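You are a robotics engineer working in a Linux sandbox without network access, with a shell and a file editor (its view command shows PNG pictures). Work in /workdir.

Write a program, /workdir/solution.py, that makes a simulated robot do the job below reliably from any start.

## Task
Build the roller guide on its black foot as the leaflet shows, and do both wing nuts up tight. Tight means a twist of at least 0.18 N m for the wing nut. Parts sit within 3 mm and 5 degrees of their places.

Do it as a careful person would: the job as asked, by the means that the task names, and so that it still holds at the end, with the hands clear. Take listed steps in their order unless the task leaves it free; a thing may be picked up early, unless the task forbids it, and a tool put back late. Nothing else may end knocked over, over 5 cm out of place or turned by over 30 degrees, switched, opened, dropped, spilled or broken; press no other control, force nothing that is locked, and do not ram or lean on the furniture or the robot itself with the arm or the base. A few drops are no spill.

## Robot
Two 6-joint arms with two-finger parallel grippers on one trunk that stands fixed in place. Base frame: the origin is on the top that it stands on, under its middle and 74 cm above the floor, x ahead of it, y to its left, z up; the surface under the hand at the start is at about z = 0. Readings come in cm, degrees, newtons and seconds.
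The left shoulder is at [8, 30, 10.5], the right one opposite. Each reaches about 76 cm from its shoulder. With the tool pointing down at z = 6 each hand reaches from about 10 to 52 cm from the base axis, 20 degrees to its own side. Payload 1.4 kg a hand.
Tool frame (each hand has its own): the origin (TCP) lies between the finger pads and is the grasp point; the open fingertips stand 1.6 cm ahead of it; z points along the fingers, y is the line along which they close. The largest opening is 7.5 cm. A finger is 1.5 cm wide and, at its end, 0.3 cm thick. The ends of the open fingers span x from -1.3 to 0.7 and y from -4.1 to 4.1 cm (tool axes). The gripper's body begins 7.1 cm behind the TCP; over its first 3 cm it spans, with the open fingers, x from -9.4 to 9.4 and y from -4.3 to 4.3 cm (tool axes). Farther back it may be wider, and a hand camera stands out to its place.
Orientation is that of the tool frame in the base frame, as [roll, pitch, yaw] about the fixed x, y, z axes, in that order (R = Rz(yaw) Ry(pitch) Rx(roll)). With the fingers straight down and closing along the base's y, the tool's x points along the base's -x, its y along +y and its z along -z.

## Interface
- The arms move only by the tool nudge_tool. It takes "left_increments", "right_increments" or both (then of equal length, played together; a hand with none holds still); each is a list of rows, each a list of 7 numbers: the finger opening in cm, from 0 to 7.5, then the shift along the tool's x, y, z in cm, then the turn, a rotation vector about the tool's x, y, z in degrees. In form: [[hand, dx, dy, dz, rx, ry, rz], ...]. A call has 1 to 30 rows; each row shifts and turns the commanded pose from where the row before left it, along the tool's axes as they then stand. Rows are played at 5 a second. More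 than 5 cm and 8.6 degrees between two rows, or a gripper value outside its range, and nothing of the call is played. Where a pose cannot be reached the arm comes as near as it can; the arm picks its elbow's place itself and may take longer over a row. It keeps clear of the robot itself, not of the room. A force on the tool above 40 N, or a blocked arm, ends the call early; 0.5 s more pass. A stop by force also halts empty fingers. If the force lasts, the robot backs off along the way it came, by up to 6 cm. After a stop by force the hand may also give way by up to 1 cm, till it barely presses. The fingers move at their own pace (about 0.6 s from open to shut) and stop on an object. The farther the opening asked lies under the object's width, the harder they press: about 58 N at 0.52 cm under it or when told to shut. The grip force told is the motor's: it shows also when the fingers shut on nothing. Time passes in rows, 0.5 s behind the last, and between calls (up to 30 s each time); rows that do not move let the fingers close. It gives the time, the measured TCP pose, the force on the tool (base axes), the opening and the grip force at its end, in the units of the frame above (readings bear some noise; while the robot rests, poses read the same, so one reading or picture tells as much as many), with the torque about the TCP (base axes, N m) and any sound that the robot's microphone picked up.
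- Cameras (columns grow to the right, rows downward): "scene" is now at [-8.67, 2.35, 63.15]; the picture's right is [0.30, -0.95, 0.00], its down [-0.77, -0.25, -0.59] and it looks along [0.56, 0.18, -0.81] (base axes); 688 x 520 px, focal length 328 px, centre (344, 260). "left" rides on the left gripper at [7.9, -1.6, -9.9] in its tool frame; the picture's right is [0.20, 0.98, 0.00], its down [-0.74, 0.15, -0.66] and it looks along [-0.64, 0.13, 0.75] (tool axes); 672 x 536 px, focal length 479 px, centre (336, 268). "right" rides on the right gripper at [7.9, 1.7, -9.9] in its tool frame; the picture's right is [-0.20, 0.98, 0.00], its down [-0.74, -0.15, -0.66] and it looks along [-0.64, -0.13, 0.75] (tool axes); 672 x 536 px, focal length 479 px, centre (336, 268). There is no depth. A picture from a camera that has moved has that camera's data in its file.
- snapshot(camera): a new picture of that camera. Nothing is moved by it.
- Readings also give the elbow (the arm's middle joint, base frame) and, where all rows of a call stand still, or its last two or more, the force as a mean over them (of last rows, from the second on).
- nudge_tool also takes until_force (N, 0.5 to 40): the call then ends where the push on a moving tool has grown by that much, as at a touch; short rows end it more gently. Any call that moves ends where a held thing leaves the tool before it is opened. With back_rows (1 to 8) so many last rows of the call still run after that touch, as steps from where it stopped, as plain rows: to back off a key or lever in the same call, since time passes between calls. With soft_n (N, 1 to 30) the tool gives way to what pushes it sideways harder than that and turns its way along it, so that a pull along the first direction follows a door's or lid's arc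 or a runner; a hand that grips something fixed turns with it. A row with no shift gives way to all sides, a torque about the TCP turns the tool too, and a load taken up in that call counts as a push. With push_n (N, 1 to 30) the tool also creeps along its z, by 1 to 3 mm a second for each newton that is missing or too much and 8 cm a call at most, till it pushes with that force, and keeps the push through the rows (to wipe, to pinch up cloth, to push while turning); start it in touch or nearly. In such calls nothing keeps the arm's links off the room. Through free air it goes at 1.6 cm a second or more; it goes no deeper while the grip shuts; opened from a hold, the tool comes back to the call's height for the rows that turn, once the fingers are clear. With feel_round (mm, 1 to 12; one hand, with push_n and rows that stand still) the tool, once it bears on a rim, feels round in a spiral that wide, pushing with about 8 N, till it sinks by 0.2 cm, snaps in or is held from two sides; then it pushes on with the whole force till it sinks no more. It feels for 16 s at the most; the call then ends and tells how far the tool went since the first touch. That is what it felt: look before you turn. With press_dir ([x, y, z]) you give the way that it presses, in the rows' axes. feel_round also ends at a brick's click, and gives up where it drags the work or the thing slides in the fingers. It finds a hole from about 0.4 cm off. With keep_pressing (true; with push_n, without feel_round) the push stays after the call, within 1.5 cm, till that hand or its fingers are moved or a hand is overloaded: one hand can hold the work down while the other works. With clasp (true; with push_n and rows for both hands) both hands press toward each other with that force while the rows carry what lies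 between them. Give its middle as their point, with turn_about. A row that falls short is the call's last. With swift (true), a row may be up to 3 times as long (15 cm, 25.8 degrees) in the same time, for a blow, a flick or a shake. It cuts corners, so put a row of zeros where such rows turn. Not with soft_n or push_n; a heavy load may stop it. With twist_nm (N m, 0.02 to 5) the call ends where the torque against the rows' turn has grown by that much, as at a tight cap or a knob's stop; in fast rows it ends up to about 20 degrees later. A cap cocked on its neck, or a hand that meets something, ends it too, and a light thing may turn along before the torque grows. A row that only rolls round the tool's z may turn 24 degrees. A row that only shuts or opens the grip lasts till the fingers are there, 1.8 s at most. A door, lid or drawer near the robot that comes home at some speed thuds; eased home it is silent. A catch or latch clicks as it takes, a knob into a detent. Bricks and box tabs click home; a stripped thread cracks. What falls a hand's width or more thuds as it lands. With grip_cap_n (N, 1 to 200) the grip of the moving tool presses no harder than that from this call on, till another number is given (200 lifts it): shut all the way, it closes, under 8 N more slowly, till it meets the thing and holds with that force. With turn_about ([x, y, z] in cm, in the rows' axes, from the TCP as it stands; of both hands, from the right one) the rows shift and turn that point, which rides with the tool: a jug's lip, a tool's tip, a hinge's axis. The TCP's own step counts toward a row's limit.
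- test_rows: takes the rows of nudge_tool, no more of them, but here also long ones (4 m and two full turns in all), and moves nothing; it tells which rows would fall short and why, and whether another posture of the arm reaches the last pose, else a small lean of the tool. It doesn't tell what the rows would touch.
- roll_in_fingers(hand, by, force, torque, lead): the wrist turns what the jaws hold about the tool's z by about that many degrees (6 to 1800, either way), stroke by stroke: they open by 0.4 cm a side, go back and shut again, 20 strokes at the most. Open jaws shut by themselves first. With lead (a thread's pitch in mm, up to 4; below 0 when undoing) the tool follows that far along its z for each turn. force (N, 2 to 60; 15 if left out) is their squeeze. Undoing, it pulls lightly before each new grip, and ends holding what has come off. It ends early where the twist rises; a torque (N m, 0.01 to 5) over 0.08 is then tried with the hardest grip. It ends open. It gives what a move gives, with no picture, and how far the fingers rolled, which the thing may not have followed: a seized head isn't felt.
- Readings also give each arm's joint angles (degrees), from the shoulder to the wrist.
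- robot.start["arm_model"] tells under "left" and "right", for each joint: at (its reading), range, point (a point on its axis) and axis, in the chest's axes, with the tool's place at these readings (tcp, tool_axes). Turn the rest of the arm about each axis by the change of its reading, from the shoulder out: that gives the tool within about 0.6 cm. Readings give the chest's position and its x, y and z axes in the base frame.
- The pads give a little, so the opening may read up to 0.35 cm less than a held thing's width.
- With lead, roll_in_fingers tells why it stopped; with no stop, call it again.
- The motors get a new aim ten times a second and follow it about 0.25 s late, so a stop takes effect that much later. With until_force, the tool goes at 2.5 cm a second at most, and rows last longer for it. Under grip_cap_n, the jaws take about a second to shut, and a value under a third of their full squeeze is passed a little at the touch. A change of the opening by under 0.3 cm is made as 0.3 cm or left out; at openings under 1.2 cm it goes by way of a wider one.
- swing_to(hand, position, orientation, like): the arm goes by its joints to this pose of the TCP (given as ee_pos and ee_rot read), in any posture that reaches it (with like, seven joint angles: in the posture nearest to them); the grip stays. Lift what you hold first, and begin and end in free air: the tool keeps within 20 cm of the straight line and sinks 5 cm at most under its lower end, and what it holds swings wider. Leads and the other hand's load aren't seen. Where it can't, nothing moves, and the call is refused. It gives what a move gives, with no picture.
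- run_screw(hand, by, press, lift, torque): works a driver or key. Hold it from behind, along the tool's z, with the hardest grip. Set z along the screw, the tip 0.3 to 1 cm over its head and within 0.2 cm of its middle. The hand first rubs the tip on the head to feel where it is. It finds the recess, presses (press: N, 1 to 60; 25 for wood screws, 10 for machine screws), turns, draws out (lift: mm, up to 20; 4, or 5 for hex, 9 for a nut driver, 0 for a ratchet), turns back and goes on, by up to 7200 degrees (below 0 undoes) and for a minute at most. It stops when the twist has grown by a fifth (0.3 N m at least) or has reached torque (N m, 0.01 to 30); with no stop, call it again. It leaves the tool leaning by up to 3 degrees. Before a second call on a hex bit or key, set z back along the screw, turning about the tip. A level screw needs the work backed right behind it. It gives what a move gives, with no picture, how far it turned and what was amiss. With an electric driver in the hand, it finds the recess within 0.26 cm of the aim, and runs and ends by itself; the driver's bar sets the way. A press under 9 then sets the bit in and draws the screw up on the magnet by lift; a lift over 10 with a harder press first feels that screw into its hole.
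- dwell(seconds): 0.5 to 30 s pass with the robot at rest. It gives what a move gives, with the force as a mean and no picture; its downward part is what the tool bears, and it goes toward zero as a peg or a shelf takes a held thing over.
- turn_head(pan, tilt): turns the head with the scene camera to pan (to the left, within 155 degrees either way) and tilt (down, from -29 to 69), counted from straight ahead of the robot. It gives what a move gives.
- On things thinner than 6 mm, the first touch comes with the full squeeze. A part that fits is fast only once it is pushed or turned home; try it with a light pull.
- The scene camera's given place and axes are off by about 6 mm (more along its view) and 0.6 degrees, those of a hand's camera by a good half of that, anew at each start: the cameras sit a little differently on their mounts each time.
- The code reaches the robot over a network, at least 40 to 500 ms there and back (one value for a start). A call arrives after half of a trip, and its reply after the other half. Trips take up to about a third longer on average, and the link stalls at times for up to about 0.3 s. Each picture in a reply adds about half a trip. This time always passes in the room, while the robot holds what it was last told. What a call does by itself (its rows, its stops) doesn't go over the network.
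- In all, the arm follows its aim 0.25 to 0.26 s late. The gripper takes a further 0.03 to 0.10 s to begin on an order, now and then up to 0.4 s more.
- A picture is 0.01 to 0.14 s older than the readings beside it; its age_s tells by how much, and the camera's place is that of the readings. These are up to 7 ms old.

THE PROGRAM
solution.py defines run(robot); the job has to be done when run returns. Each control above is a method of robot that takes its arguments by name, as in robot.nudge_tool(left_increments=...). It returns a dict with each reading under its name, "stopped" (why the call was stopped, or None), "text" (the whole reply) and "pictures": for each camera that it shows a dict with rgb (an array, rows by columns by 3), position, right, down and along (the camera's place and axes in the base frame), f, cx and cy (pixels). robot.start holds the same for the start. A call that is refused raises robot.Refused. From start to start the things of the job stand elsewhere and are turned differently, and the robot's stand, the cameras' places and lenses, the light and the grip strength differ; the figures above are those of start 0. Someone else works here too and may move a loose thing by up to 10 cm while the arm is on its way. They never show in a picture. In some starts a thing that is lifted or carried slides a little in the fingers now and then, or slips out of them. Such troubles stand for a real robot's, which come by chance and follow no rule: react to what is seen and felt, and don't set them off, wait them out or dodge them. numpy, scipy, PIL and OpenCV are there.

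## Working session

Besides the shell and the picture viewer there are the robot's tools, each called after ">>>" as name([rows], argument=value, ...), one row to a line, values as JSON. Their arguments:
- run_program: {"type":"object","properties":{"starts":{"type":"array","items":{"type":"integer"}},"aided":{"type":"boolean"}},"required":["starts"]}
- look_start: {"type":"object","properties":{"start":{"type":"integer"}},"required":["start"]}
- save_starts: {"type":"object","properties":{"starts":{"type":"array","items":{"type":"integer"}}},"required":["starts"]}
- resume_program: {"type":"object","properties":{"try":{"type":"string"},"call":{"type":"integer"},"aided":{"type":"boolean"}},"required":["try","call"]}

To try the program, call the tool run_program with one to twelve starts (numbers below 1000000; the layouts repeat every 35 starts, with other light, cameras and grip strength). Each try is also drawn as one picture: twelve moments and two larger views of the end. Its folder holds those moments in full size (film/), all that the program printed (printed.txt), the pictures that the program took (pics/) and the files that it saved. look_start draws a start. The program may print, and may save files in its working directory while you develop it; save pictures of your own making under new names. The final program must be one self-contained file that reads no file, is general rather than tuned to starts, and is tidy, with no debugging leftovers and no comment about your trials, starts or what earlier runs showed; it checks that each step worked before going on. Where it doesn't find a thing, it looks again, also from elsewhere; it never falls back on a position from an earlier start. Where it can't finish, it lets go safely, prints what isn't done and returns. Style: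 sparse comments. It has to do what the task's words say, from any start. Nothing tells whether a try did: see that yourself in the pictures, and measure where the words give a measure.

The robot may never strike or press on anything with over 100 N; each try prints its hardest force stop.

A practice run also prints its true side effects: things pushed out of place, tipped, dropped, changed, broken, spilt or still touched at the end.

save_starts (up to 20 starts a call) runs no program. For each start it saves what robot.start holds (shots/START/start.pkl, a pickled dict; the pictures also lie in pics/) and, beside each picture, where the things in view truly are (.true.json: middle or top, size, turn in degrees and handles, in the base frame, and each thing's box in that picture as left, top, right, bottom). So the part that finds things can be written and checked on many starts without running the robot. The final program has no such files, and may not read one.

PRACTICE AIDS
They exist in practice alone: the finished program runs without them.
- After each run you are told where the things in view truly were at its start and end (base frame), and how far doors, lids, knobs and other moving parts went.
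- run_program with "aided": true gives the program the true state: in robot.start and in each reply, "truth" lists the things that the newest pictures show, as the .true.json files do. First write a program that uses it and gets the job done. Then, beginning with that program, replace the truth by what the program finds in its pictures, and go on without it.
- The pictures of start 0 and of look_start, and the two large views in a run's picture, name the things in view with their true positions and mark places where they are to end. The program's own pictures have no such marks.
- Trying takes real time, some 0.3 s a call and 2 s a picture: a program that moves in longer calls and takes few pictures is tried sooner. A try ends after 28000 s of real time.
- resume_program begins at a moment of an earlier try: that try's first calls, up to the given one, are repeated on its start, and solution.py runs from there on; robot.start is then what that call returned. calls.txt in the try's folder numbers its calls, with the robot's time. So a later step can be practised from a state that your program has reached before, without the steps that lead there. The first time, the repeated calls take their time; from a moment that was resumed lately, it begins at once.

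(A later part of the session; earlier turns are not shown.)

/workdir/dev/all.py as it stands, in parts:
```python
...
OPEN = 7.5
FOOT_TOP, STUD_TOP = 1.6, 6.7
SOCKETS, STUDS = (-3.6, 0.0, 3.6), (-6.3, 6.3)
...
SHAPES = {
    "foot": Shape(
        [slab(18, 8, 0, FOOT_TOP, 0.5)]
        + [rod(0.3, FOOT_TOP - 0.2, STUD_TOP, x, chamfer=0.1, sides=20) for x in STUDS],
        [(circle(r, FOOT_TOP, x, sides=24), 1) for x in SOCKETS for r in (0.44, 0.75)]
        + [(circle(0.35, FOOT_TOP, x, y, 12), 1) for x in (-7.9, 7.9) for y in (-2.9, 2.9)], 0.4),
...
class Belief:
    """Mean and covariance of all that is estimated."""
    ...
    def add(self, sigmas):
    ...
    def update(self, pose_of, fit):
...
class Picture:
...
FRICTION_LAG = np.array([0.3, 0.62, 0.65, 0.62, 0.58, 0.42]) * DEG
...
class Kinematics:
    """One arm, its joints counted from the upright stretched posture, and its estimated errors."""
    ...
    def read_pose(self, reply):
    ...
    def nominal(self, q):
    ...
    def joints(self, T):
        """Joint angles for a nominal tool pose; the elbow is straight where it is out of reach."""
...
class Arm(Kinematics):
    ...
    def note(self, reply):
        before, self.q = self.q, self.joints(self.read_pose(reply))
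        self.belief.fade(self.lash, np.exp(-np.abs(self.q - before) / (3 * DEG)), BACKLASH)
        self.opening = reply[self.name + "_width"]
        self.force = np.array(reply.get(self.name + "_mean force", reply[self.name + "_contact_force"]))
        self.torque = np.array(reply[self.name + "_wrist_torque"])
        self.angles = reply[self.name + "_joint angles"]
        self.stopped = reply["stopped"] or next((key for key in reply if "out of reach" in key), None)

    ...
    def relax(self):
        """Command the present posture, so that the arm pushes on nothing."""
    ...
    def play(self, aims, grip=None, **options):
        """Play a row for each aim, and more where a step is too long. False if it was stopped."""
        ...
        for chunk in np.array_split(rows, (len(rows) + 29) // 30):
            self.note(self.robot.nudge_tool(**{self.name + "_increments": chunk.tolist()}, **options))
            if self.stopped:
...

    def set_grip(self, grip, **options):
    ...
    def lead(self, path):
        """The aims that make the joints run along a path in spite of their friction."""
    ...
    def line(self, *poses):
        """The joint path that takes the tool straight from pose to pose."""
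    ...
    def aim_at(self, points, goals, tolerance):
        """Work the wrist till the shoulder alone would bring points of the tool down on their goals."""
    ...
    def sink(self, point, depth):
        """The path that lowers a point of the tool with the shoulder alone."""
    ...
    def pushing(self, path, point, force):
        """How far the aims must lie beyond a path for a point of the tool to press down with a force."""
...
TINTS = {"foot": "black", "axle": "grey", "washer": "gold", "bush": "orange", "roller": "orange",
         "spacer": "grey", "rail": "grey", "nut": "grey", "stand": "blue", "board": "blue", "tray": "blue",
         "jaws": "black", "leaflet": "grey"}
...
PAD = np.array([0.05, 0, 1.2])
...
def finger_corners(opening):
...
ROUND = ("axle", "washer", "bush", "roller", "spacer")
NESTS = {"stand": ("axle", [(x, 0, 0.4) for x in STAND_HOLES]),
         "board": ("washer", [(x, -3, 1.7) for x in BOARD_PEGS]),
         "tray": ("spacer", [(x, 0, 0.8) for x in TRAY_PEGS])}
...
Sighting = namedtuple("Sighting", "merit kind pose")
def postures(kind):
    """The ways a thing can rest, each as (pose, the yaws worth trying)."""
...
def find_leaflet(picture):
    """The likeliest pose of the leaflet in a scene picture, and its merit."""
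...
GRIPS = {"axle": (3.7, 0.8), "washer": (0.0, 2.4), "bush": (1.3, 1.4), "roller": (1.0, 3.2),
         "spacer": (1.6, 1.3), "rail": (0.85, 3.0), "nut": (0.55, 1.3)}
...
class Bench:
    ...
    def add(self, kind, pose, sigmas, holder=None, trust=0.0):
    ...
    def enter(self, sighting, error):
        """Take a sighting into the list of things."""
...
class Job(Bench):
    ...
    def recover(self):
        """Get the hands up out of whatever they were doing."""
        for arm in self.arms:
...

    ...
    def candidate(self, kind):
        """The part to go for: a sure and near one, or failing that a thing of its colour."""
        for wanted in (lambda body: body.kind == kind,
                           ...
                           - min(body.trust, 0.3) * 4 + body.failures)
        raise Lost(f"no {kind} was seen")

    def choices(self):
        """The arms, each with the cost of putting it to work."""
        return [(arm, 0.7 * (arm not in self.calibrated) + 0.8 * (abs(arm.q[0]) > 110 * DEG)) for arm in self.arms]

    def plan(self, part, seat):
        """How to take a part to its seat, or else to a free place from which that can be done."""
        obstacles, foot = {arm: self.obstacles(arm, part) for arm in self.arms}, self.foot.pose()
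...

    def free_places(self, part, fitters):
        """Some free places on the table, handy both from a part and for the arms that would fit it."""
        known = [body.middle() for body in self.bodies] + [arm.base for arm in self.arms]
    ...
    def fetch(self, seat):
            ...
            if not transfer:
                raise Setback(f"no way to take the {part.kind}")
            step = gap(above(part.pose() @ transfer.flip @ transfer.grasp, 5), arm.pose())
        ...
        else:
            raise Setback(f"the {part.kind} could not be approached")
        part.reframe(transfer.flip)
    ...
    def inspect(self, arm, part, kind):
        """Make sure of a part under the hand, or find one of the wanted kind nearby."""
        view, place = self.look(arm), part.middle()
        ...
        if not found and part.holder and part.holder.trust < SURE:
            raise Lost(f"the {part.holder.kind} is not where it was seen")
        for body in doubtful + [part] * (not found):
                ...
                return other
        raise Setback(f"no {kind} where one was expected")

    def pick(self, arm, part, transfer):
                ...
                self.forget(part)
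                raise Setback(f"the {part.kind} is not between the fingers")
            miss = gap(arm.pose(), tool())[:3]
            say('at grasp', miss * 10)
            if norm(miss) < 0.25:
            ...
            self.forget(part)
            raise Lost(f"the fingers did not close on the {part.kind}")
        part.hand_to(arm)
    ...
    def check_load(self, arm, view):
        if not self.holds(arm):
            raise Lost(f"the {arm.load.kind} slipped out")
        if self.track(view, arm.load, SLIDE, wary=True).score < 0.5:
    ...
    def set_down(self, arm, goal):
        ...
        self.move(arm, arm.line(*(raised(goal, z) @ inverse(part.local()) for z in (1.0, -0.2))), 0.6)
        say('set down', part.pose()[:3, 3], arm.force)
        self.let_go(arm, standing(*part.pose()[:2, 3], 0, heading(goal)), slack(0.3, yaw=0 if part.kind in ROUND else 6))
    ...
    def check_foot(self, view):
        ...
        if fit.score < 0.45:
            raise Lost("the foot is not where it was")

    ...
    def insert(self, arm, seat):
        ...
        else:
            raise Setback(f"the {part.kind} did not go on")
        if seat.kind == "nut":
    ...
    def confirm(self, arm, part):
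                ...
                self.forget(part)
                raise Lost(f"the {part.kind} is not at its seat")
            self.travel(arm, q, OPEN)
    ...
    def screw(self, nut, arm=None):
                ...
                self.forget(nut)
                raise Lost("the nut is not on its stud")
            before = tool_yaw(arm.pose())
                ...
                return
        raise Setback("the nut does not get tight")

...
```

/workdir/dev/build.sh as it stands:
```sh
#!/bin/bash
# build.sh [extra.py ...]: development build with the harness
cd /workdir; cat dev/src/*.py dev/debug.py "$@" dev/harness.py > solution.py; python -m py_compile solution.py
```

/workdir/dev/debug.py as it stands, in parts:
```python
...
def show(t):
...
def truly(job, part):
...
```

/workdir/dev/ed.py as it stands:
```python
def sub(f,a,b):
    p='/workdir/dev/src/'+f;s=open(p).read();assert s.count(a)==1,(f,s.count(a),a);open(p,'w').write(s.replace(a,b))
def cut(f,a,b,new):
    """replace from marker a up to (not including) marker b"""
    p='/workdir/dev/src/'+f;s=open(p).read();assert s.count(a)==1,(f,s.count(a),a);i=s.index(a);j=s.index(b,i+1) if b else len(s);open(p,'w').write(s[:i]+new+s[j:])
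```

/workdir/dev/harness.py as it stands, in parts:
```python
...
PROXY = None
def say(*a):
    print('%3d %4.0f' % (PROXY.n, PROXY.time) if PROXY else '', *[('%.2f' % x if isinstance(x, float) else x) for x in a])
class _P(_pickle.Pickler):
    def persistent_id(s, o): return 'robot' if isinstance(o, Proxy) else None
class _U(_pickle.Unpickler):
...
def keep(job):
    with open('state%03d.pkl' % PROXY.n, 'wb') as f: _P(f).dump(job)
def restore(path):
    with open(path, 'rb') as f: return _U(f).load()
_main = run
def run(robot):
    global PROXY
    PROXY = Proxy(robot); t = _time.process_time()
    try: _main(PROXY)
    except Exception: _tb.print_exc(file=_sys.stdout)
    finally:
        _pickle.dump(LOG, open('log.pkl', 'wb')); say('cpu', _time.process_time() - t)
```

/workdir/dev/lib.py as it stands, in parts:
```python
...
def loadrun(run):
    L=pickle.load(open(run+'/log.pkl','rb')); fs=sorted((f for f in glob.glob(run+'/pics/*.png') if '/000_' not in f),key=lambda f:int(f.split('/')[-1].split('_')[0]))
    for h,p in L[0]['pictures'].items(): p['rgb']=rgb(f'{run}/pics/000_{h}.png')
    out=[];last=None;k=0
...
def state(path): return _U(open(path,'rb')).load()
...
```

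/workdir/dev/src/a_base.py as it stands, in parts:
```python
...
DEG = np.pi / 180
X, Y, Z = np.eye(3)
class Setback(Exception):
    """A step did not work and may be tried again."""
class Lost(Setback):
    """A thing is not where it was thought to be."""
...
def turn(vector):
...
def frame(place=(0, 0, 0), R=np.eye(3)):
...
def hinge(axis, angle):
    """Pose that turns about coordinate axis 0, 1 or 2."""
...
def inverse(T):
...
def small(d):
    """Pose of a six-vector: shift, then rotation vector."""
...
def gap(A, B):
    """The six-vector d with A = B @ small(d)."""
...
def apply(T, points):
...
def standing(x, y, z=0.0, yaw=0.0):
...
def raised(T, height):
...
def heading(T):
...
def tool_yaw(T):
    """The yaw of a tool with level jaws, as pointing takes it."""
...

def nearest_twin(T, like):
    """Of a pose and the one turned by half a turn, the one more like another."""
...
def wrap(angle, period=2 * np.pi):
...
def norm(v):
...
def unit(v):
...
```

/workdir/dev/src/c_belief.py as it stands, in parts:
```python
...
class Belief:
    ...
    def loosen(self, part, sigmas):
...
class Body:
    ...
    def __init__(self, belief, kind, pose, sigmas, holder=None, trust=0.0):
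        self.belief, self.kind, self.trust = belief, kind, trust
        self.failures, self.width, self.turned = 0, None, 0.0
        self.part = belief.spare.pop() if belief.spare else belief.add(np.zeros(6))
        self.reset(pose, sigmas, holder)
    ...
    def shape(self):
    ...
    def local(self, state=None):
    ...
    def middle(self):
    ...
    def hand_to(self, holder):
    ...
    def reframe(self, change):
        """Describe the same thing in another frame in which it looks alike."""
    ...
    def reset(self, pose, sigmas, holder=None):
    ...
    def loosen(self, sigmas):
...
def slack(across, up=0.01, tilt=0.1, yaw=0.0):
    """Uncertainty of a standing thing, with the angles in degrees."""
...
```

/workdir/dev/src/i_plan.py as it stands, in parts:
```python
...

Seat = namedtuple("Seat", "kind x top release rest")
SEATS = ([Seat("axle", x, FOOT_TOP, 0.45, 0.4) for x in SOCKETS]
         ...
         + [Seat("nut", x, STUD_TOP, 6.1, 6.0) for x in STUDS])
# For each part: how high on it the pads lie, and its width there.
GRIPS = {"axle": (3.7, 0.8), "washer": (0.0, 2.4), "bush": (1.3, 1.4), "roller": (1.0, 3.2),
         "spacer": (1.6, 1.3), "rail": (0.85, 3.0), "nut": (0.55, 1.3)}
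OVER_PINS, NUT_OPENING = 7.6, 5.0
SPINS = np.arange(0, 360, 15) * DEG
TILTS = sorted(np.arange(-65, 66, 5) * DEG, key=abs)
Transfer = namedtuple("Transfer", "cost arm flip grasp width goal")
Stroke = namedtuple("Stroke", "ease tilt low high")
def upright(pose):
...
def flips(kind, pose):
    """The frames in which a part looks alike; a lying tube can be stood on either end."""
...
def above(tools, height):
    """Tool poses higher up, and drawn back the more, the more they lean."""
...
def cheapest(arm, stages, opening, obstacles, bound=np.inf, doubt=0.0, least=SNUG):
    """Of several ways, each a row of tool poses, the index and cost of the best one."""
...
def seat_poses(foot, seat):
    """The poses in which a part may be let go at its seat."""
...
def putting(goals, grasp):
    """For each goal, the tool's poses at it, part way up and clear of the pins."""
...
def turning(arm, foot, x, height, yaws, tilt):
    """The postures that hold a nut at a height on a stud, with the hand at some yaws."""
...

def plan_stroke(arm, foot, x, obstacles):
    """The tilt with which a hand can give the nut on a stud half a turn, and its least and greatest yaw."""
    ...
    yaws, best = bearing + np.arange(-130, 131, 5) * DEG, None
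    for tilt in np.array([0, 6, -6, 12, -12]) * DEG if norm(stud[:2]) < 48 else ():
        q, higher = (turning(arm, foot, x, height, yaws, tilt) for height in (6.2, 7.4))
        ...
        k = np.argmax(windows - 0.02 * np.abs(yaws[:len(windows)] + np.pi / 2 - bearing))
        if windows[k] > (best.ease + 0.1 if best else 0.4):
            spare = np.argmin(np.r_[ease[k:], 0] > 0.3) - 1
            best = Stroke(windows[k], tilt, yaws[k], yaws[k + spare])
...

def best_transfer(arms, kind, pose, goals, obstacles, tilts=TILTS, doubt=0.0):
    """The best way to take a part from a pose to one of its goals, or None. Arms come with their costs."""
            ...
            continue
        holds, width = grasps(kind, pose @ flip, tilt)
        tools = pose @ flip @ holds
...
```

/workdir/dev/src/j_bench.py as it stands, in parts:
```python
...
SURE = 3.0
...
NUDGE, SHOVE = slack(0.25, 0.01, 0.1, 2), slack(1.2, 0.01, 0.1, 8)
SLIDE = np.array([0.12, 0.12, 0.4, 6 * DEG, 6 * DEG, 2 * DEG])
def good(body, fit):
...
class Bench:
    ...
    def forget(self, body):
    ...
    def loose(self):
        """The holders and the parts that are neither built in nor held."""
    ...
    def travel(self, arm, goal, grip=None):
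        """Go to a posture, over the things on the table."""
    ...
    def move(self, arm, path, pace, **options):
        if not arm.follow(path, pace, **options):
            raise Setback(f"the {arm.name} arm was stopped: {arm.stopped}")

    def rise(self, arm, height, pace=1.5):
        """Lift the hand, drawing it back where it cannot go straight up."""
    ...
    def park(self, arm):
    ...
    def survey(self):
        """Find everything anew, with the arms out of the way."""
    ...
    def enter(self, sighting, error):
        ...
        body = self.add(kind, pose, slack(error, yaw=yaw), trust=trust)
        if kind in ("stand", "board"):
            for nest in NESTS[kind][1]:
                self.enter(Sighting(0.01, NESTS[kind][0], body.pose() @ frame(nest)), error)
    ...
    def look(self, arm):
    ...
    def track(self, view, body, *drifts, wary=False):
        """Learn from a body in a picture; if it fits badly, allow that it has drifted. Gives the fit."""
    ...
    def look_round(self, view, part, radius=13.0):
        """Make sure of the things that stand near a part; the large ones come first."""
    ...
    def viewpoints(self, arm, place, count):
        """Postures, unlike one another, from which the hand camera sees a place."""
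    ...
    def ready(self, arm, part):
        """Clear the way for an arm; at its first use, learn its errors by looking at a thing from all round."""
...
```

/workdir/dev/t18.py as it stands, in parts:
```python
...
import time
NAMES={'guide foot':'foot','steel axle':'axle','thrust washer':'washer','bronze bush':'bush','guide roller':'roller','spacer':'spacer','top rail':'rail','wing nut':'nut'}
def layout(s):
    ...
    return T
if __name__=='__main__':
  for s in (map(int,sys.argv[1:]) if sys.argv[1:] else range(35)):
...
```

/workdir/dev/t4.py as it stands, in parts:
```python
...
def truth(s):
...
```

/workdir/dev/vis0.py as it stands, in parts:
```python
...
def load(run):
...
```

```bash
cd /workdir/dev; cp -r src src_v2; cat > src/k_job.py <<'E'
# ---------------------------------------------------------------- moving parts about

class Handler(Bench):
    """Takes parts up and sets them down."""

    def __init__(self, robot):
        super().__init__(robot)
        self.stale, self.doubt = True, 0.0

    def recover(self):
        """Get the hands up out of whatever they were doing."""
        for arm in self.arms:
            if arm.load and not self.holds(arm):
                self.forget(arm.load)
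                arm.load, self.stale = None, True
            if not arm.load and arm.grip == 0:
                arm.relax()
                arm.set_grip(min(arm.opening + 1.4, OPEN))
            lowest = arm.pose()[2, 3] - (5.5 if arm.load else 1.6)
            if lowest < OVER_PINS - 1:
                self.rise(arm, min(OVER_PINS - lowest, 6.0))

    def holds(self, arm):
        return arm.opening > max(arm.load.width - 0.42, 0.3)

    def candidate(self, kind):
        """The part to go for: a sure and near one, or failing that a thing of its colour."""
        for wanted in (lambda body: body.kind == kind,
                       lambda body: TINTS[body.kind] == TINTS[kind] and body.trust < 0.6 and not body.holder):
            parts = [body for body in self.loose() if wanted(body) and body.failures < 3]
            if parts:
                return min(parts, key=lambda body: norm(body.middle() - self.arms[0].base) / 100
                           - min(body.trust, 0.3) * 4 + body.failures)
        raise Lost(f"no {kind} was seen")

    def choices(self):
        """The arms, each with the cost of putting it to work."""
        return [(arm, 0.7 * (arm not in self.calibrated) + 0.8 * (abs(arm.q[0]) > 110 * DEG)) for arm in self.arms]

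    def stroke(self, arm, foot, x, tilts=STROKE_TILTS, least=0.4):
        return plan_stroke(arm, foot, x, self.obstacles(arm, self.foot, *self.built), tilts, least)

    def plan(self, part, seat):
        """How to take a part to its seat, or else to a free place from which that can be done."""
        obstacles, foot = {arm: self.obstacles(arm, part) for arm in self.arms}, self.foot.pose()
        takers = fitters = [(arm, cost, TILTS) for arm, cost in self.choices()]
        if seat.kind == "nut":
            strokes = {arm: self.stroke(arm, foot, seat.x, least=0.3) for arm in self.arms}
            fitters = [(arm, cost, [strokes[arm].tilt]) for arm, cost in self.choices() if strokes[arm]]
        goals = seat_poses(foot, seat)
        direct = best_transfer(fitters, part.kind, part.pose(), goals, obstacles, self.doubt)
        if direct or part.kind == "axle":
            return direct
        for spot in self.free_places(part, [fitter[0] for fitter in fitters]):
            for yaw in (0,) if part.kind in ROUND else (0, 45 * DEG, -45 * DEG, 90 * DEG):
                pose = spot @ hinge(2, yaw)
                if best_transfer(fitters, part.kind, pose, goals, obstacles):
                    turns = SPINS if part.kind != "rail" else SPINS[::12]
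                    relay = best_transfer(takers, part.kind, part.pose(), pose @ hinge(2, turns), obstacles, self.doubt)
                    if relay:
                        return relay

    def free_places(self, part, fitters):
        """Some free places on the table, handy both from a part and for the arms that would fit it."""
        known = [body.middle() for body in self.bodies] + [arm.base for arm in self.arms]
        hull = ConvexHull(np.array(known)[:, :2]).equations
        places = np.mgrid[8:56:2.5, -40:50:2.5, 0:1].reshape(3, -1).T
        room = KDTree(self.obstacles(None, part) * (1, 1, 0)).query(places)[0] - part.shape.radius
        free = (room > 2.0) & ((places[:, :2] @ hull[:, :2].T + hull[:, 2]).max(1) < -2)
        taker = min(self.arms, key=lambda arm: norm(part.middle() - arm.base))
        for arm in fitters:
            reach = [norm((places - one.base)[:, :2]) for one in (arm, taker)]
            costs = (np.abs(reach[0] - 31) - 6).clip(0) + 0.7 * (reach[1] - 38).clip(0) + 1.5 * (6 - room).clip(0)
            costs = np.where(free, costs + 0.1 * norm(places - part.middle()), np.inf)
            for _ in range(4):
                k = costs.argmin()
                if costs[k] < np.inf:
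                    yield standing(*places[k], np.arctan2(*(places[k] - arm.base)[1::-1]))
                    costs[norm(places - places[k]) < 6] = np.inf

    def fetch(self, seat):
        """Take up a part for a seat, or move one nearer."""
        part = self.candidate(seat.kind)
        part.failures += 1
        transfer = self.plan(part, seat) if part.kind == seat.kind else None
        say('plan', part.kind, part.middle(), *show(transfer))
        for _ in range(4):
            arm = transfer.arm if transfer else min(self.arms, key=lambda arm: norm(part.middle() - arm.base))
            self.ready(arm, part)
            if transfer:
                self.hover(part, transfer)
            else:
                for q in self.viewpoints(arm, part.middle(), 1):
                    self.travel(arm, q, OPEN)
            part = self.inspect(arm, part, seat.kind)
            transfer = self.plan(part, seat)
            say('replan', *show(transfer))
            if not transfer:
                raise Setback(f"no way to take the {part.kind}")
            step = gap(above(part.pose() @ transfer.flip @ transfer.grasp, 5), arm.pose())
            if transfer.arm is arm and norm(step[:3]) < 2.5 and norm(step[3:]) < 20 * DEG:
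                break
        else:
            raise Setback(f"the {part.kind} could not be approached")
        part.reframe(transfer.flip)
        self.clasp(part, transfer)
        self.lift(part, transfer)
        if transfer.goal[2, 3] < 0.1:
            self.set_down(arm, transfer.goal)

    def hover(self, part, transfer):
        goal = transfer.arm.reach(above(part.pose() @ transfer.flip @ transfer.grasp, 5))
        self.travel(transfer.arm, goal, transfer.width + 1.6)

    def inspect(self, arm, part, kind):
        """Make sure of a part under the hand, or find one of the wanted kind nearby."""
        view, place = self.look(arm), part.middle()
        doubtful = self.look_round(view, part)
        found = good(part, self.track(view, part, NUDGE if part.holder else SHOVE))
        if not found and part.holder and part.holder.trust < SURE:
            raise Lost(f"the {part.holder.kind} is not where it was seen")
        for body in doubtful + [part] * (not found):
            self.forget(body)
        if doubtful or not found:
            self.spot(view, place)
        if found and part.kind == kind:
            return part
        for other in sorted(self.loose(), key=lambda body: norm(body.middle() - place)):
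            if other.kind == kind and 1 <= other.trust < SURE and good(other, self.track(view, other)):
                return other
        raise Setback(f"no {kind} where one was expected")

    def clasp(self, part, transfer):
        """Go down round a part and shut the fingers on it."""
        def tool():
            return part.pose() @ transfer.grasp

        arm = transfer.arm
        self.move(arm, arm.line(above(tool(), 2.5), tool()), 1.2, grip=transfer.width + 1.6)
        for again in (True, True, False):
            if self.track(self.look(arm), part, NUDGE, SHOVE).score < 0.35:
                raise Setback(f"the {part.kind} is not between the fingers")
            miss = (arm.pose() - tool())[:3, 3]
            say('at grasp', gap(arm.pose(), tool())[:3] * 10)
            if not again or norm(miss / (0.35, 0.35, 0.22)) < 1:
                break
            self.move(arm, arm.line(raised(tool(), 1.0 + norm(miss)), frame(-0.5 * unit(miss) * min(norm(miss), 0.4)) @ tool()), 0.8)
        arm.set_grip(0)
        say('shut', arm.opening, arm.force)
        if not -0.45 < arm.opening - transfer.width < (0.9 if part.kind == "rail" else 0.25):
            raise Lost(f"the fingers did not close on the {part.kind}")

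    def lift(self, part, transfer):
        arm = transfer.arm
        part.hand_to(arm)
        arm.load, part.width = part, min(transfer.width, arm.opening + 0.15)
        pinched = apply(part.local() @ transfer.grasp, PAD[None])[0]
        part.origin = frame(-pinched[1] * Y) @ part.origin
        part.loosen([0.1, 0.1, 0.05, 2 * DEG, 2 * DEG, 0 if part.kind in ROUND else 3 * DEG])
        self.rise(arm, 4)
        self.check_load(arm, self.look(arm))
        say('in hand', gap(part.local(), inverse(transfer.grasp)) * [10, 10, 10, 57.3, 57.3, 57.3])

    def check_load(self, arm, view):
        if not self.holds(arm):
            raise Lost(f"the {arm.load.kind} slipped out")
        if self.track(view, arm.load, SLIDE, wary=True).score < 0.5:
            self.track(view, arm.load, 3 * SLIDE)

    def let_go(self, arm, pose, sigmas, holder=None):
        part, arm.load = arm.load, None
        arm.set_grip(arm.opening + 1.5)
        part.reset(pose, sigmas, holder)
        return part

    def set_down(self, arm, goal):
        part = arm.load
        self.travel(arm, arm.reach(raised(goal, 4) @ inverse(part.local())))
        view = self.look(arm)
        self.check_load(arm, view)
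        self.look_round(view, part)
        self.move(arm, arm.line(*(raised(goal, z) @ inverse(part.local()) for z in (1.0, -0.2))), 0.6)
        say('set down', part.pose()[:3, 3], arm.force)
        self.let_go(arm, frame(part.pose()[:3, 3] * (1, 1, 0) + goal[2, 3] * Z, goal[:3, :3]),
                    slack(0.3, yaw=0 if part.kind in ROUND and upright(goal) else 6))
        part.failures = -1
        self.rise(arm, 4)

    def put_aside(self, arm):
        """Set a held part down wherever there is room."""
        part, obstacles = arm.load, self.obstacles(arm)
        for spot, (rest, _) in itertools.product(self.free_places(part, [arm]), postures(part.kind)):
            rolls = SPINS if part.kind in ROUND and not upright(rest) else np.zeros(1)
            goals = (spot @ hinge(2, SPINS)[:, None] @ rest @ hinge(2, rolls)).reshape(-1, 4, 4)
            tools = goals @ inverse(part.local())
            free = apply(tools, finger_corners(part.width))[..., 2].min(1) > -0.2
            k, _ = cheapest(arm, raised(tools[free, None], np.array([0, 4])), part.width + 1.4, obstacles, least=0.4)
            if k is not None:
                return self.set_down(arm, goals[free][k])
        raise Setback(f"no room to set the {part.kind} down")


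# ---------------------------------------------------------------- the job

PATIENCE = 10
OFFSETS = np.array([(0, 0), (0, 0), (0.17, 0), (-0.17, 0), (0, 0.17), (0, -0.17)])
PRESS, TWIST = 20.0, 0.55


class Job(Handler):
    def __init__(self, robot):
        super().__init__(robot)
        self.untested = []

    def vacant(self):
        return [seat for seat in SEATS if seat not in [part.seat for part in self.built]]

    def build(self):
        """Work till all is done; after a setback, begin the step anew and a little differently."""
        setbacks = 0
        for _ in range(120):
            try:
                if setbacks:
                    self.recover()
                if self.stale:
                    self.survey()
                    self.stale = False
                if not self.step():
                    return
                setbacks = 0
                keep(self)
            except (Setback, self.robot.Refused) as setback:
                say('SETBACK', setback)
                setbacks += 1
                self.stale |= isinstance(setback, Lost)
                if setbacks > PATIENCE:
                    raise
            self.doubt = 0.6 * setbacks
        raise Setback("too many setbacks")

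    def step(self):
        """Do the next thing. False when nothing is left."""
        seat = next(iter(self.vacant()), None)
        holder = next((arm for arm in self.arms if arm.load), None)
        if holder:
            self.insert(holder, seat)
        elif self.untested and not self.untested[-1].tight:
            self.screw(self.untested[-1])
        elif seat:
            if seat.kind == "nut":
                self.make_room()
            self.fetch(seat)
            holder = next((arm for arm in self.arms if arm.load), None)
            if holder:
                self.insert(holder, seat)
        elif self.untested:
            self.screw(self.untested[0])
        else:
            return False
        return True

    def stand_clear(self):
        self.recover()
        for arm in self.arms:
            if arm.load:
                self.put_aside(arm)
            self.park(arm)

    def check_foot(self, view):
        self.foot.loosen(slack(0.02, 0, 0, 0.1))
        if self.track(view, self.foot, NUDGE, SHOVE).score < 0.45:
            raise Lost("the foot is not where it was")

    def pins(self, seat):
        """The axle that a seat's part must go over, if any."""
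        return [part for part in self.built if part.kind == "axle" and part.seat.x == seat.x and seat.kind != "rail"]

    def seat_pose(self, seat, spin, height):
        """The pose of a part on its way to its seat, in line with the axle if there is one."""
        x, y = next((apply(pin.local(), (seat.mouth - 0.6) * Z[None])[0, :2] for pin in self.pins(seat)), (seat.x, 0))
        return self.foot.pose() @ standing(x, y, height, spin)

    def spin_for(self, arm, seat):
        """How the held part is best turned as it goes to its seat, or None."""
        part, foot = arm.load, self.foot.pose()
        grasp = inverse(part.local())
        if seat.kind == "nut":
            stroke = self.stroke(arm, foot, seat.x, [tool_pitch(grasp)], 0.15)
            return stroke and stroke.low + np.pi - tool_yaw(grasp) - heading(foot)
        goals = seat_poses(foot, seat)
        k, _ = cheapest(arm, putting(goals, grasp), part.width + 1.4, self.obstacles(arm), doubt=self.doubt, least=0.4)
        return None if k is None else heading(inverse(foot) @ goals[k])

    def insert(self, arm, seat):
        part, spin = arm.load, self.spin_for(arm, seat)
        part.failures += 1
        if spin is None or part.failures > 4:
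            self.put_aside(arm)
            raise Setback(f"the {part.kind} has to be taken anew")

        def tool(height):
            return self.seat_pose(seat, spin, height) @ inverse(part.local())

        def check():
            view = self.look(arm)
            self.check_load(arm, view)
            self.check_foot(view)
            for pin in self.pins(seat):
                self.track(view, pin)
            say('   miss', self.miss(part, seat))

        def place():
            return (inverse(self.seat_pose(seat, spin, 0)) @ part.pose())[:3, 3]

        for pin in self.pins(seat):
            pin.loosen(slack(0.01, 0, 0.8))
        self.travel(arm, arm.reach(tool(max(seat.top + 1.8, OVER_PINS))))
        check()
        holes = np.array([(x, 0, 0) for x in (STUDS if seat.kind == "rail" else (0,))])
        for offset in OFFSETS:
            self.move(arm, arm.line(tool(seat.top + 1.0), tool(seat.top + 0.35)), 1.0)
            check()
            goals = apply(self.seat_pose(seat, spin, seat.mouth), holes) + np.r_[offset, 0] @ turn(-tool_yaw(arm.pose()) * Z)
            say('aim', *arm.aim_at(apply(part.local(), holes), goals, 0.06))
            self.move(arm, arm.sink(part.local()[:3, 3], place()[2] - max(seat.mouth - 0.75, seat.release)), 0.2)
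            say('sunk', self.miss(part, seat), arm.force)
            if seat.kind == "nut":
                return self.start_nut(arm, seat)
            if place()[2] < seat.mouth - 0.3:
                self.move(arm, arm.line(tool(seat.release)), 0.3)
                check()
                if place()[2] < seat.release + 0.35 and norm(place()[:2]) < 0.4:
                    break
                self.move(arm, arm.line(raised(arm.pose(), seat.top + 0.5 - place()[2])), 0.8)
        else:
            raise Setback(f"the {part.kind} did not go on")
        self.leave(arm, seat, inverse(self.foot.pose()) @ self.seat_pose(seat, spin, seat.rest),
                   slack(0.06, 0.03, 1.2 if seat.kind == "axle" else 0.5, 0.5 * (seat.kind == "rail")))
        self.rise(arm, 4)
        self.confirm(arm, part)

    def leave(self, arm, seat, pose, sigmas):
        part = self.let_go(arm, pose, sigmas, self.foot)
        part.seat = seat
        self.built.append(part)

    def confirm(self, arm, part):
        """See that a part has come to rest at its seat; one that hangs higher up is loose again."""
        others = self.viewpoints(arm, part.middle(), 2)
        while True:
            view = self.look(arm)
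            self.check_foot(view)
            fit = self.track(view, part, slack(0.05, 1.3, 3))
            truly(self, part)
            if fit.score > 0.5 and abs(part.local()[2, 3] - part.seat.rest) < 0.3:
                return
            q = next(others, None)
            if q is None:
                self.built.remove(part)
                raise (Setback if fit.score > 0.5 else Lost)(f"the {part.kind} is not at its seat")
            self.travel(arm, q, OPEN)

    # ------------------------------------------------------------ wing nuts

    def workable(self, foot, least):
        return all(any(self.stroke(arm, foot, x, least=least) for arm in self.arms) for x in STUDS)

    def make_room(self):
        """Where a nut could not be turned, slide the foot by its rail to the nearest place where both can."""
        foot, rail = self.foot.pose(), next(part for part in self.built if part.kind == "rail")
        if self.workable(foot, 0.4):
            return
        around = self.obstacles(None, self.foot, *self.built)
        around = around[(around[:, 2] < 8) & (norm(around - foot[:3, 3]) < 32)]
        obstacles = {arm: self.obstacles(arm, self.foot, *self.built) for arm in self.arms}
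        moves = np.mgrid[-18:19:1.5, -18:19:1.5, 0:1, 0:1, 0:1, -45 * DEG:46 * DEG:15 * DEG].reshape(6, -1).T
        studs = apply(foot @ small(moves), np.outer(STUDS, X))
        reach = np.min([np.abs(norm((studs - arm.base)[..., :2]) - 29) for arm in self.arms], 0)
        moves = moves[np.all((reach < 11) & (norm(studs) > 17), 1)]
        for move in sorted(moves, key=lambda move: norm(move * (1, 1, 0, 0, 0, 10))):
            way = foot @ small(np.outer(np.linspace(0, 1, 9), move))
            gaps = (np.abs(apply(inverse(way), around)[..., :2]) - (9, 4)).max(2).min(1, initial=9)
            if gaps.min() > min(gaps[0] - 0.1, 1.5) and self.workable(way[-1], 0.7):
                transfer = best_transfer([(*choice, TILTS) for choice in self.choices()], "rail", rail.pose(),
                                         way[-1:] @ rail.local(), obstacles, self.doubt)
                if transfer:
                    return self.slide(rail, transfer, way)
        raise Lost("there is no room to turn the nuts")

    def slide(self, rail, transfer, way):
        arm = transfer.arm
        say('slide', way[0, :2, 3], way[-1, :2, 3], (heading(way[-1]) - heading(way[0])) / DEG, *show(transfer))
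        self.ready(arm, rail)
        self.hover(rail, transfer)
        self.check_foot(self.look(arm))
        self.clasp(rail, transfer)
        grasp = inverse(self.foot.pose()) @ arm.pose()
        try:
            self.move(arm, arm.line(*raised(way[1:], -0.3) @ grasp), 0.6)
        finally:
            foot = arm.pose() @ inverse(grasp)
            self.foot.reset(standing(*foot[:2, 3], 0, heading(foot)), slack(0.4, yaw=3))
        self.recover()
        self.confirm(arm, rail)

    def start_nut(self, arm, seat):
        """Give a nut that has been set on its stud its first half turn."""
        nut = arm.load
        spin = heading(inverse(self.foot.pose()) @ nut.pose())
        poses = self.foot.pose() @ standing(seat.x, 0, 6.25) @ hinge(2, spin - np.linspace(0, np.pi, 27)[1:])
        if not arm.play(arm.lead(arm.reach(poses @ inverse(nut.local())))):
            raise Setback(f"the {arm.name} arm was stopped: {arm.stopped}")
        say('started', self.miss(nut, seat), arm.force, arm.torque)
        self.leave(arm, seat, standing(seat.x, 0, 6.45, heading(inverse(self.foot.pose()) @ nut.pose())),
                   slack(0.03, 0.12, 1.0, 8))
        nut.turned, nut.tight = np.pi, False
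        self.untested.append(nut)

    def screw(self, nut):
        """Turn a nut down half a turn at a time, till it is tight. If it moved much, both are tried again."""
        x, turned = nut.seat.x, nut.turned
        strokes = [(cost, arm, self.stroke(arm, self.foot.pose(), x, least=0.2)) for arm, cost in self.choices()]
        strokes = [(cost - stroke.ease, arm, stroke) for cost, arm, stroke in strokes if stroke]
        if not strokes:
            self.make_room()
            raise Setback("the nut could not be turned where it was")
        _, arm, stroke = min(strokes, key=lambda entry: entry[0])
        self.ready(arm, nut)
        for _ in range(24):
            if self.half_turn(arm, nut, stroke):
                break
        else:
            raise Setback("the nut does not get tight")
        self.rise(arm, 2.5)
        nut.tight = True
        self.untested.remove(nut)
        if nut.turned - turned > 70 * DEG:
            self.untested = [part for part in self.built if part.kind == "nut" and part is not nut] + [nut]

    def half_turn(self, arm, nut, stroke):
        """Take a nut by its wings and turn it as far as the wrist goes. True if it got tight."""
        def way(height, yaws):
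            return turning(arm, self.foot.pose(), nut.seat.x, height, np.asarray(yaws), stroke.tilt)

        def start():
            return min(stroke.low + 25 * DEG + (heading(nut.pose()) - stroke.low - 25 * DEG) % np.pi, stroke.high)

        def yaw():
            return stroke.low + np.pi / 2 + wrap(tool_yaw(arm.pose()) - stroke.low - np.pi / 2)

        height = max(nut.local()[2, 3], 6.0) + 0.15
        if norm(apply(arm.pose(), PAD[None])[0] - nut.middle()) > 1.5:
            self.travel(arm, way(height + 2.0, start()), NUT_OPENING)
            self.check_foot(self.look(arm))
        elif arm.grip != NUT_OPENING:
            arm.set_grip(NUT_OPENING)
        self.move(arm, way(height + 0.5, np.linspace(yaw(), start(), 20)), 3.0)
        view = self.look(arm)
        self.check_foot(view)
        self.track(view, nut, slack(0.02, 0.15, 1, 20))
        truly(self, nut)
        self.move(arm, way(height, [start()]), 0.4)
        arm.set_grip(0)
        say('stroke %.1f' % (nut.turned / np.pi), 'z', nut.local()[2, 3], 'from', (start() - stroke.low) / DEG, 'w', arm.opening,
            'pad', apply(inverse(self.foot.pose()) @ arm.pose(), PAD[None])[0] - (nut.seat.x, 0, 0))
        if arm.opening < 0.8:
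            self.built.remove(nut)
            self.untested.remove(nut)
            raise Lost("the nut is not on its stud")
        before, foot, tight = yaw(), heading(self.foot.pose()), False
        if nut.turned > 8.5 * np.pi or nut.local()[2, 3] < 6.12:
            tight = self.tighten(arm, way(height, np.arange(before, stroke.low - DEG, -4 * DEG)))
        else:
            arm.play(arm.lead(way(height - 0.1, np.linspace(before, stroke.low, int((before - stroke.low) / (7 * DEG)) + 2)[1:])))
            say('   wound', arm.force, arm.torque)
        angle = before - yaw() - wrap(foot - heading(self.foot.pose()))
        nut.turned += angle
        nut.origin = nut.origin @ standing(0, 0, -0.05 * angle / np.pi * (not tight), -angle)
        nut.loosen(slack(0.005, 0.01, 0.1, 5))
        self.foot.loosen(slack(0.08, 0, 0, 0.8))
        arm.set_grip(NUT_OPENING)
        return tight

    def tighten(self, arm, path):
        """Turn by small steps, pressing the foot down so that it does not turn along. True at full twist."""
        aims, log, tight = path + arm.pushing(path, PAD, PRESS), [], False
        for rows in np.array_split(aims, (len(aims) + 3) // 4):
            if not arm.play(rows):
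                raise Setback(f"the {arm.name} arm was stopped: {arm.stopped}")
            twist = arm.torque[2]
            log.append('%.2f' % twist)
            if twist > 0.35:
                before = heading(self.foot.pose())
                self.track(self.look(arm), self.foot, NUDGE, SHOVE, wary=True)
                log.append('(%.1f)' % (wrap(before - heading(self.foot.pose())) / DEG))
                tight = twist > TWIST or wrap(before - heading(self.foot.pose())) > 3 * DEG
                if tight:
                    break
        say('   tight' if tight else '   gentle', *log, arm.force)
        arm.relax()
        return tight


def run(robot):
    job = Job(robot)
    for stage in (job.build, job.stand_clear):
        try:
            stage()
        except (Setback, robot.Refused) as setback:
            print("Gave up:", setback)
    left = [f"fit a {seat.kind}" for seat in job.vacant()] + ["make sure that a nut is tight"] * len(job.untested)
    print("Not done: " + ", ".join(left) if left else "The guide is built and both nuts are tight.")
E
python - <<'E'
from ed import *
sub('a_base.py','''def nearest_twin(''','''def tool_pitch(T):
    """How far the fingers of a tool with level jaws are swung from straight down."""
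    return np.arctan2(-T[..., 2, 0], -T[..., 2, 2])


def nearest_twin(''')
sub('c_belief.py','''        self.failures, self.width, self.turned = 0, None, 0.0
''','''        self.failures, self.turned, self.tight = 0, 0.0, False
        self.width = self.seat = None
''')
cut('i_plan.py','Seat = namedtuple','# For each part','''# A seat's heights: the top of its pin, the narrow mouth, where the part is let go and where it rests.
Seat = namedtuple("Seat", "kind x top mouth release rest")
SEATS = ([Seat("axle", x, FOOT_TOP, FOOT_TOP, 0.45, 0.4) for x in SOCKETS]
         + [Seat("washer", x, 5.8, 5.8, 4.4, 1.6) for x in SOCKETS]
         + [Seat("bush", x, 5.8, 5.8, 4.0, 1.9) for x in SOCKETS]
         + [Seat("roller", x, 5.8, 4.7, 3.4, 1.9) for x in SOCKETS]
         + [Seat("spacer", x, STUD_TOP, STUD_TOP, 5.0, 1.6) for x in STUDS]
         + [Seat("rail", 0.0, STUD_TOP, STUD_TOP, 4.8, 4.8)]
         + [Seat("nut", x, STUD_TOP, STUD_TOP, 6.1, 6.0) for x in STUDS])
''')
sub('i_plan.py','"rail": (0.85, 3.0)','"rail": (0.9, 3.0)')
sub('i_plan.py','''Transfer = namedtuple''','''STROKE_TILTS = np.array([0, 6, -6, 12, -12]) * DEG
Transfer = namedtuple''')
sub('i_plan.py','def plan_stroke(arm, foot, x, obstacles):','def plan_stroke(arm, foot, x, obstacles, tilts, least):')
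sub('i_plan.py','for tilt in np.array([0, 6, -6, 12, -12]) * DEG if','for tilt in tilts if')
sub('i_plan.py','if best else 0.4):','if best else least):')
sub('i_plan.py','''np.r_[ease[k:], 0] > 0.3) - 1''','''np.r_[ease[k:], 0] > min(least, 0.3)) - 1''')
cut('i_plan.py','def best_transfer(','        holds, width','''def best_transfer(arms, kind, pose, goals, obstacles, doubt=0.0):
    """The best way to take a part from a pose to one of its goals, or None.

    Each arm comes with the cost of putting it to work and the tilts that it may use.
    """
    best, bound = None, np.inf
    options = [(switch + (tilt / (40 * DEG)) ** 2, arm, tilt) for arm, switch, tilts in arms for tilt in tilts]
    for (cost, arm, tilt), flip in itertools.product(sorted(options, key=lambda option: option[0]), flips(kind, pose)):
        if cost >= bound:
            break
''')
sub('j_bench.py','''        if kind in ("stand", "board"):
            for nest''','''        if kind in NESTS and sum(part.kind == NESTS[kind][0] for part in self.built) < len(NESTS[kind][1]):
            for nest''')
p='harness.py';s=open(p).read()
s=s.replace("""    print('%3d %4.0f' % (PROXY.n, PROXY.time) if PROXY else '', *[('%.2f' % x if isinstance(x, float) else x) for x in a])
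""","""    a = ['%3d %4.0f' % (PROXY.n, PROXY.time) if PROXY else ''] + [('%.2f' % x if isinstance(x, float) else x) for x in a]
    with open('say.txt', 'a') as f: print(*a, file=f)
    if a[1] in ('cpu',): print(*a)
""")
s=s.replace("""def restore(path):
    with open(path, 'rb') as f: return _U(f).load()
""","""def restore(path):
    with open(path, 'rb') as f: j = _U(f).load()
    for b, s in zip(j.built, SEATS): b.seat = getattr(b, 'seat', None) or s
    for b in j.bodies: b.tight = getattr(b, 'tight', False); b.seat = getattr(b, 'seat', None)
    j.untested = getattr(j, 'untested', [])
    for a in j.arms: a.note(PROXY.last); a.aim = None
    return j
def resumed(robot):
    import glob
    robot.last = robot.start
    if 'left_ee_pos' not in robot.start: robot.last = robot.dwell(seconds=0.5)
    return restore(RESUME)
if 'RESUME' in globals(): _Job, Job = Job, resumed
""")
open(p,'w').write(s)
E
cd ..; cat > dev/res.sh <<'E'
#!/bin/bash
# res.sh state.pkl : build that resumes from a saved state
echo "RESUME='/workdir/$1'" > /workdir/dev/res.py; /workdir/dev/build.sh dev/res.py "${@:2}"
E
chmod +x dev/res.sh; tail -3 runs/021_start9/calls.txt; sed -n '1004,1007p' runs/021_start9/calls.txt; dev/res.sh runs/021_start9/state1006.pkl
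```

```text
1022 1789.5 s snapshot
1023 1792.9 s nudge_tool
1024 1793.1 s snapshot
1004 1759.2 s nudge_tool
1005 1760.9 s nudge_tool
1006 1761.2 s snapshot
1007 1764.6 s nudge_tool
```

```bash
cd /workdir; ls dev/src; head -c 300 dev/res.py
cat > dev/dry.py <<'E'
"""dry run: ideal perception, kinematic robot with friction play"""
import sys; sys.path.insert(0,'dev')
import lib
from t18 import *
import types, traceback
OUT=[]
def _say(*a): OUT.append(' '.join('%.2f'%x if isinstance(x,float) else str(x) for x in a))
lib.say=_say; lib.truly=lambda *a:None
class Fake:
    class Refused(Exception):pass
    def __init__(s,st):
        s.start=st; s.k={h:Kinematics(st,h,Belief()) for h in('left','right')}
        s.C={h:k.read_pose(st) for h,k in s.k.items()}; s.q={h:k.joints(s.C[h]) for h,k in s.k.items()}
        s.w={'left':7.5,'right':7.5}; s.t=0; s.n=0; s.pics=0; s.target=0; s.twist=0
    def reply(s,short=False):
        s.n+=1; r={'stopped':None}
        if short: r['hand out of reach']=1
        for h,k in s.k.items():
            T=k.nominal(s.q[h]); r.update({h+'_ee_pos':T[:3,3],h+'_ee_rot':Rotation.from_matrix(T[:3,:3]).as_euler('xyz',degrees=True),h+'_width':s.w[h],h+'_contact_force':[0,0,0],h+'_wrist_torque':[0,0,s.twist],h+'_joint angles':[0]*7})
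        return r
    def swing_to(s,hand,position,orientation,like):
        s.C[hand]=frame(position,Rotation.from_euler('xyz',orientation,degrees=True).as_matrix()); s.q[hand]=s.k[hand].joints(s.C[hand]); s.t+=1; return s.reply()
    def nudge_tool(s,**kw):
        short=False
        for h,k in s.k.items():
            for r in kw.get(h+'_increments',[]):
                assert norm(np.array(r[1:4]))<=5 and norm(np.array(r[4:]))<=8.6 and 0<=r[0]<=7.5,r
                s.C[h]=s.C[h]@small(np.array(r[1:])*np.repeat([1,DEG],3)); a=k.joints(s.C[h]); s.t+=.2
                over=np.maximum(a-k.high,k.low-a)
                if over.max()>3*DEG or norm(gap(k.nominal(a),s.C[h])[:3])>1: short=True; _say('SHORT',(over/DEG).round(),norm(gap(k.nominal(a),s.C[h])[:3]))
                s.q[h]=s.q[h].clip(a-FRICTION_LAG,a+FRICTION_LAG).clip(k.low,k.high); s.w[h]=r[0] or s.target
        s.t+=.8; return s.reply(short)
GOODFIT=types.SimpleNamespace(score=.9,share=1,length=300)
class Dry(Job):
    def survey(s):
        for a in s.arms: s.park(a)
        if s.foot: return
        s.leaflet=s.add('leaflet',s.L,slack(.1))
        for k,P in s.T:
            if k=='foot': s.enter(Sighting(3,k,P),.1)
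            else: s.add(k,P,slack(.1),trust=3)
    def look(s,arm): s.robot.pics+=1; s.robot.t+=.3
    def track(s,view,body,*d,wary=False): return GOODFIT
    def clasp(s,part,tr): s.robot.target=tr.width-.1; return Job.clasp(s,part,tr)
    def half_turn(s,arm,nut,stroke):
        s.robot.target=1.25; s.robot.twist=.6*(nut.turned>11.5*np.pi); return Job.half_turn(s,arm,nut,stroke)
def holders(s):
    out=[]
    for t in truth(s):
        if t['name']=='thrust washer' and 'b' not in out: pass
    return out
if __name__=='__main__':
  for s in (map(int,sys.argv[1:]) if sys.argv[1:] else range(35)):
    OUT.clear(); st=start(s); r=Fake(st); t=time.time(); j=Dry(r); j.T=layout(s); j.L=find_leaflet(Picture(st['pictures']['scene']))[1]
    n={k:sum(x.kind==k for x in SEATS)-sum(x[0]==k for x in j.T) for k in GRIPS}
    res='done'
    try: j.build(); j.stand_clear()
    except Setback as e: res='FAIL %s'%e
    except Exception: res=traceback.format_exc()[-700:]
    open('/tmp/dry%d.txt'%s,'w').write('\n'.join(OUT))
    ev=[o[:60] for o in OUT if o.startswith(('SETB','slide','route','SHORT'))]
    print(s,res,'%.0fs sim %.0f calls %d pics %d relays %d'%(time.time()-t,r.t,r.n,r.pics,sum(o.startswith('set down') for o in OUT)),{k:v for k,v in n.items() if v} or '',*list(dict.fromkeys(ev))[:4],sep=' | ',flush=True)
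E
timeout 550 python dev/dry.py 9 3 28
```

```text
a_base.py
b_shapes.py
c_belief.py
d_arm.py
e_motion.py
f_view.py
g_space.py
h_spot.py
i_plan.py
j_bench.py
k_job.py
RESUME='/workdir/runs/021_start9/state1006.pkl'
9 | FAIL no nut was seen | 12s sim 448 calls 179 pics 119 relays 0 | {'nut': 2} | SETBACK no nut was seen
3 | FAIL no washer was seen | 5s sim 164 calls 57 pics 35 relays 0 | {'washer': 2, 'bush': 1} | SETBACK no washer was seen
28 | FAIL no nut was seen | 10s sim 478 calls 197 pics 126 relays 1 | {'nut': 2} | slide [49.7 14.1] [40.69 18.58] -30.00 left cost 0.7 tilt 15 | SETBACK no nut was seen
```

```bash
cd /workdir; python - <<'E'
p='dev/dry.py';s=open(p).read()
s=s.replace("""    res='done'
""","""    res='done'; rng=np.random.default_rng(s)
    for k,v in n.items():
        for _ in range(v if k!='axle' else 0):
            while True:
                p=np.r_[rng.uniform(12,50),rng.uniform(-25,45),0]
                if min(norm(apply(P,SHAPES[q].skin)-p).min() for q,P in j.T)>3+SHAPES[k].radius and apply(inverse(j.L),p[None])[0,0]<-6 and min(norm(p-a.base) for a in j.arms)>18: break
            j.T.append((k,standing(*p,rng.uniform(0,3))))
    if n['axle']:
        j.T=[e for e in j.T if e[0]!='axle']+[('axle',standing(40+4.5*i,-30,.4)) for i in range(3)]
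""").replace("{k:v for k,v in n.items() if v} or '',","")
open(p,'w').write(s)
E
(timeout 570 python dev/dry.py $(seq 0 2 34) > /tmp/da.txt 2>&1 &  timeout 570 python dev/dry.py $(seq 1 2 33) > /tmp/db.txt 2>&1; wait); sort -n /tmp/da.txt /tmp/db.txt | cut -c1-260
```

```text
0 | FAIL no axle was seen | 3s sim 105 calls 38 pics 24 relays 0 | SETBACK no way to take the axle | SETBACK no axle was seen
1 | done | 20s sim 1024 calls 437 pics 162 relays 0
2 | done | 20s sim 1161 calls 479 pics 177 relays 2
3 | done | 21s sim 1049 calls 453 pics 165 relays 0 | slide [15.4  9. ] [19.435 10.311] 0.00 left cost 0.5 tilt 5 
4 | done | 17s sim 1070 calls 467 pics 173 relays 1
5 | done | 18s sim 1105 calls 461 pics 173 relays 1
6 | done | 18s sim 1029 calls 445 pics 166 relays 1
7 | FAIL too many setbacks | 101s sim 2238 calls 1129 pics 553 relays 103
8 | done | 17s sim 999 calls 439 pics 162 relays 0
9 | done | 16s sim 1063 calls 454 pics 169 relays 0
10 | FAIL no axle was seen | 25s sim 78 calls 24 pics 16 relays 0 | SETBACK no way to take the axle | SETBACK no axle was seen
11 | done | 20s sim 1143 calls 472 pics 173 relays 1
12 | done | 19s sim 1077 calls 451 pics 169 relays 0
13 | done | 19s sim 1106 calls 462 pics 173 relays 1
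14 | done | 23s sim 1092 calls 465 pics 172 relays 1
15 | done | 22s sim 1099 calls 468 pics 177 relays 2
16 | FAIL too many setbacks | 148s sim 2273 calls 1137 pics 553 relays 103
17 | done | 21s sim 1135 calls 469 pics 167 relays 0 | slide [12.6 10. ] [16.032  7.506] 0.00 right cost 0.1 tilt 1
18 | done | 18s sim 1139 calls 470 pics 173 relays 1
19 | done | 17s sim 1088 calls 457 pics 169 relays 0
20 | done | 21s sim 1061 calls 453 pics 169 relays 0
21 | FAIL no axle was seen | 7s sim 176 calls 40 pics 18 relays 0 | SETBACK the foot is not where it was seen | SETBACK no axle was seen
22 | done | 23s sim 1114 calls 473 pics 173 relays 1
23 | done | 21s sim 1114 calls 466 pics 172 relays 1
24 | done | 23s sim 1039 calls 445 pics 166 relays 1
25 | done | 17s sim 1016 calls 446 pics 166 relays 1
26 | done | 22s sim 1095 calls 459 pics 172 relays 0 | route margin -0.32 | slide [17.6  8.7] [20.875  7.978] 0.00 right cost 0.1 tilt 1
27 | done | 23s sim 1087 calls 456 pics 169 relays 0
28 | done | 16s sim 1082 calls 466 pics 176 relays 1 | slide [49.7 14.1] [40.69 18.58] -30.00 left cost 0.7 tilt 15
29 | done | 21s sim 1091 calls 460 pics 169 relays 0
30 | done | 18s sim 1118 calls 474 pics 177 relays 2
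31 | done | 23s sim 1085 calls 460 pics 173 relays 1
32 | FAIL no axle was seen | 14s sim 106 calls 34 pics 23 relays 0 | SETBACK no way to take the axle | SETBACK no axle was seen
33 | done | 17s sim 1007 calls 438 pics 162 relays 0
34 | done | 19s sim 1062 calls 449 pics 169 relays 0
```

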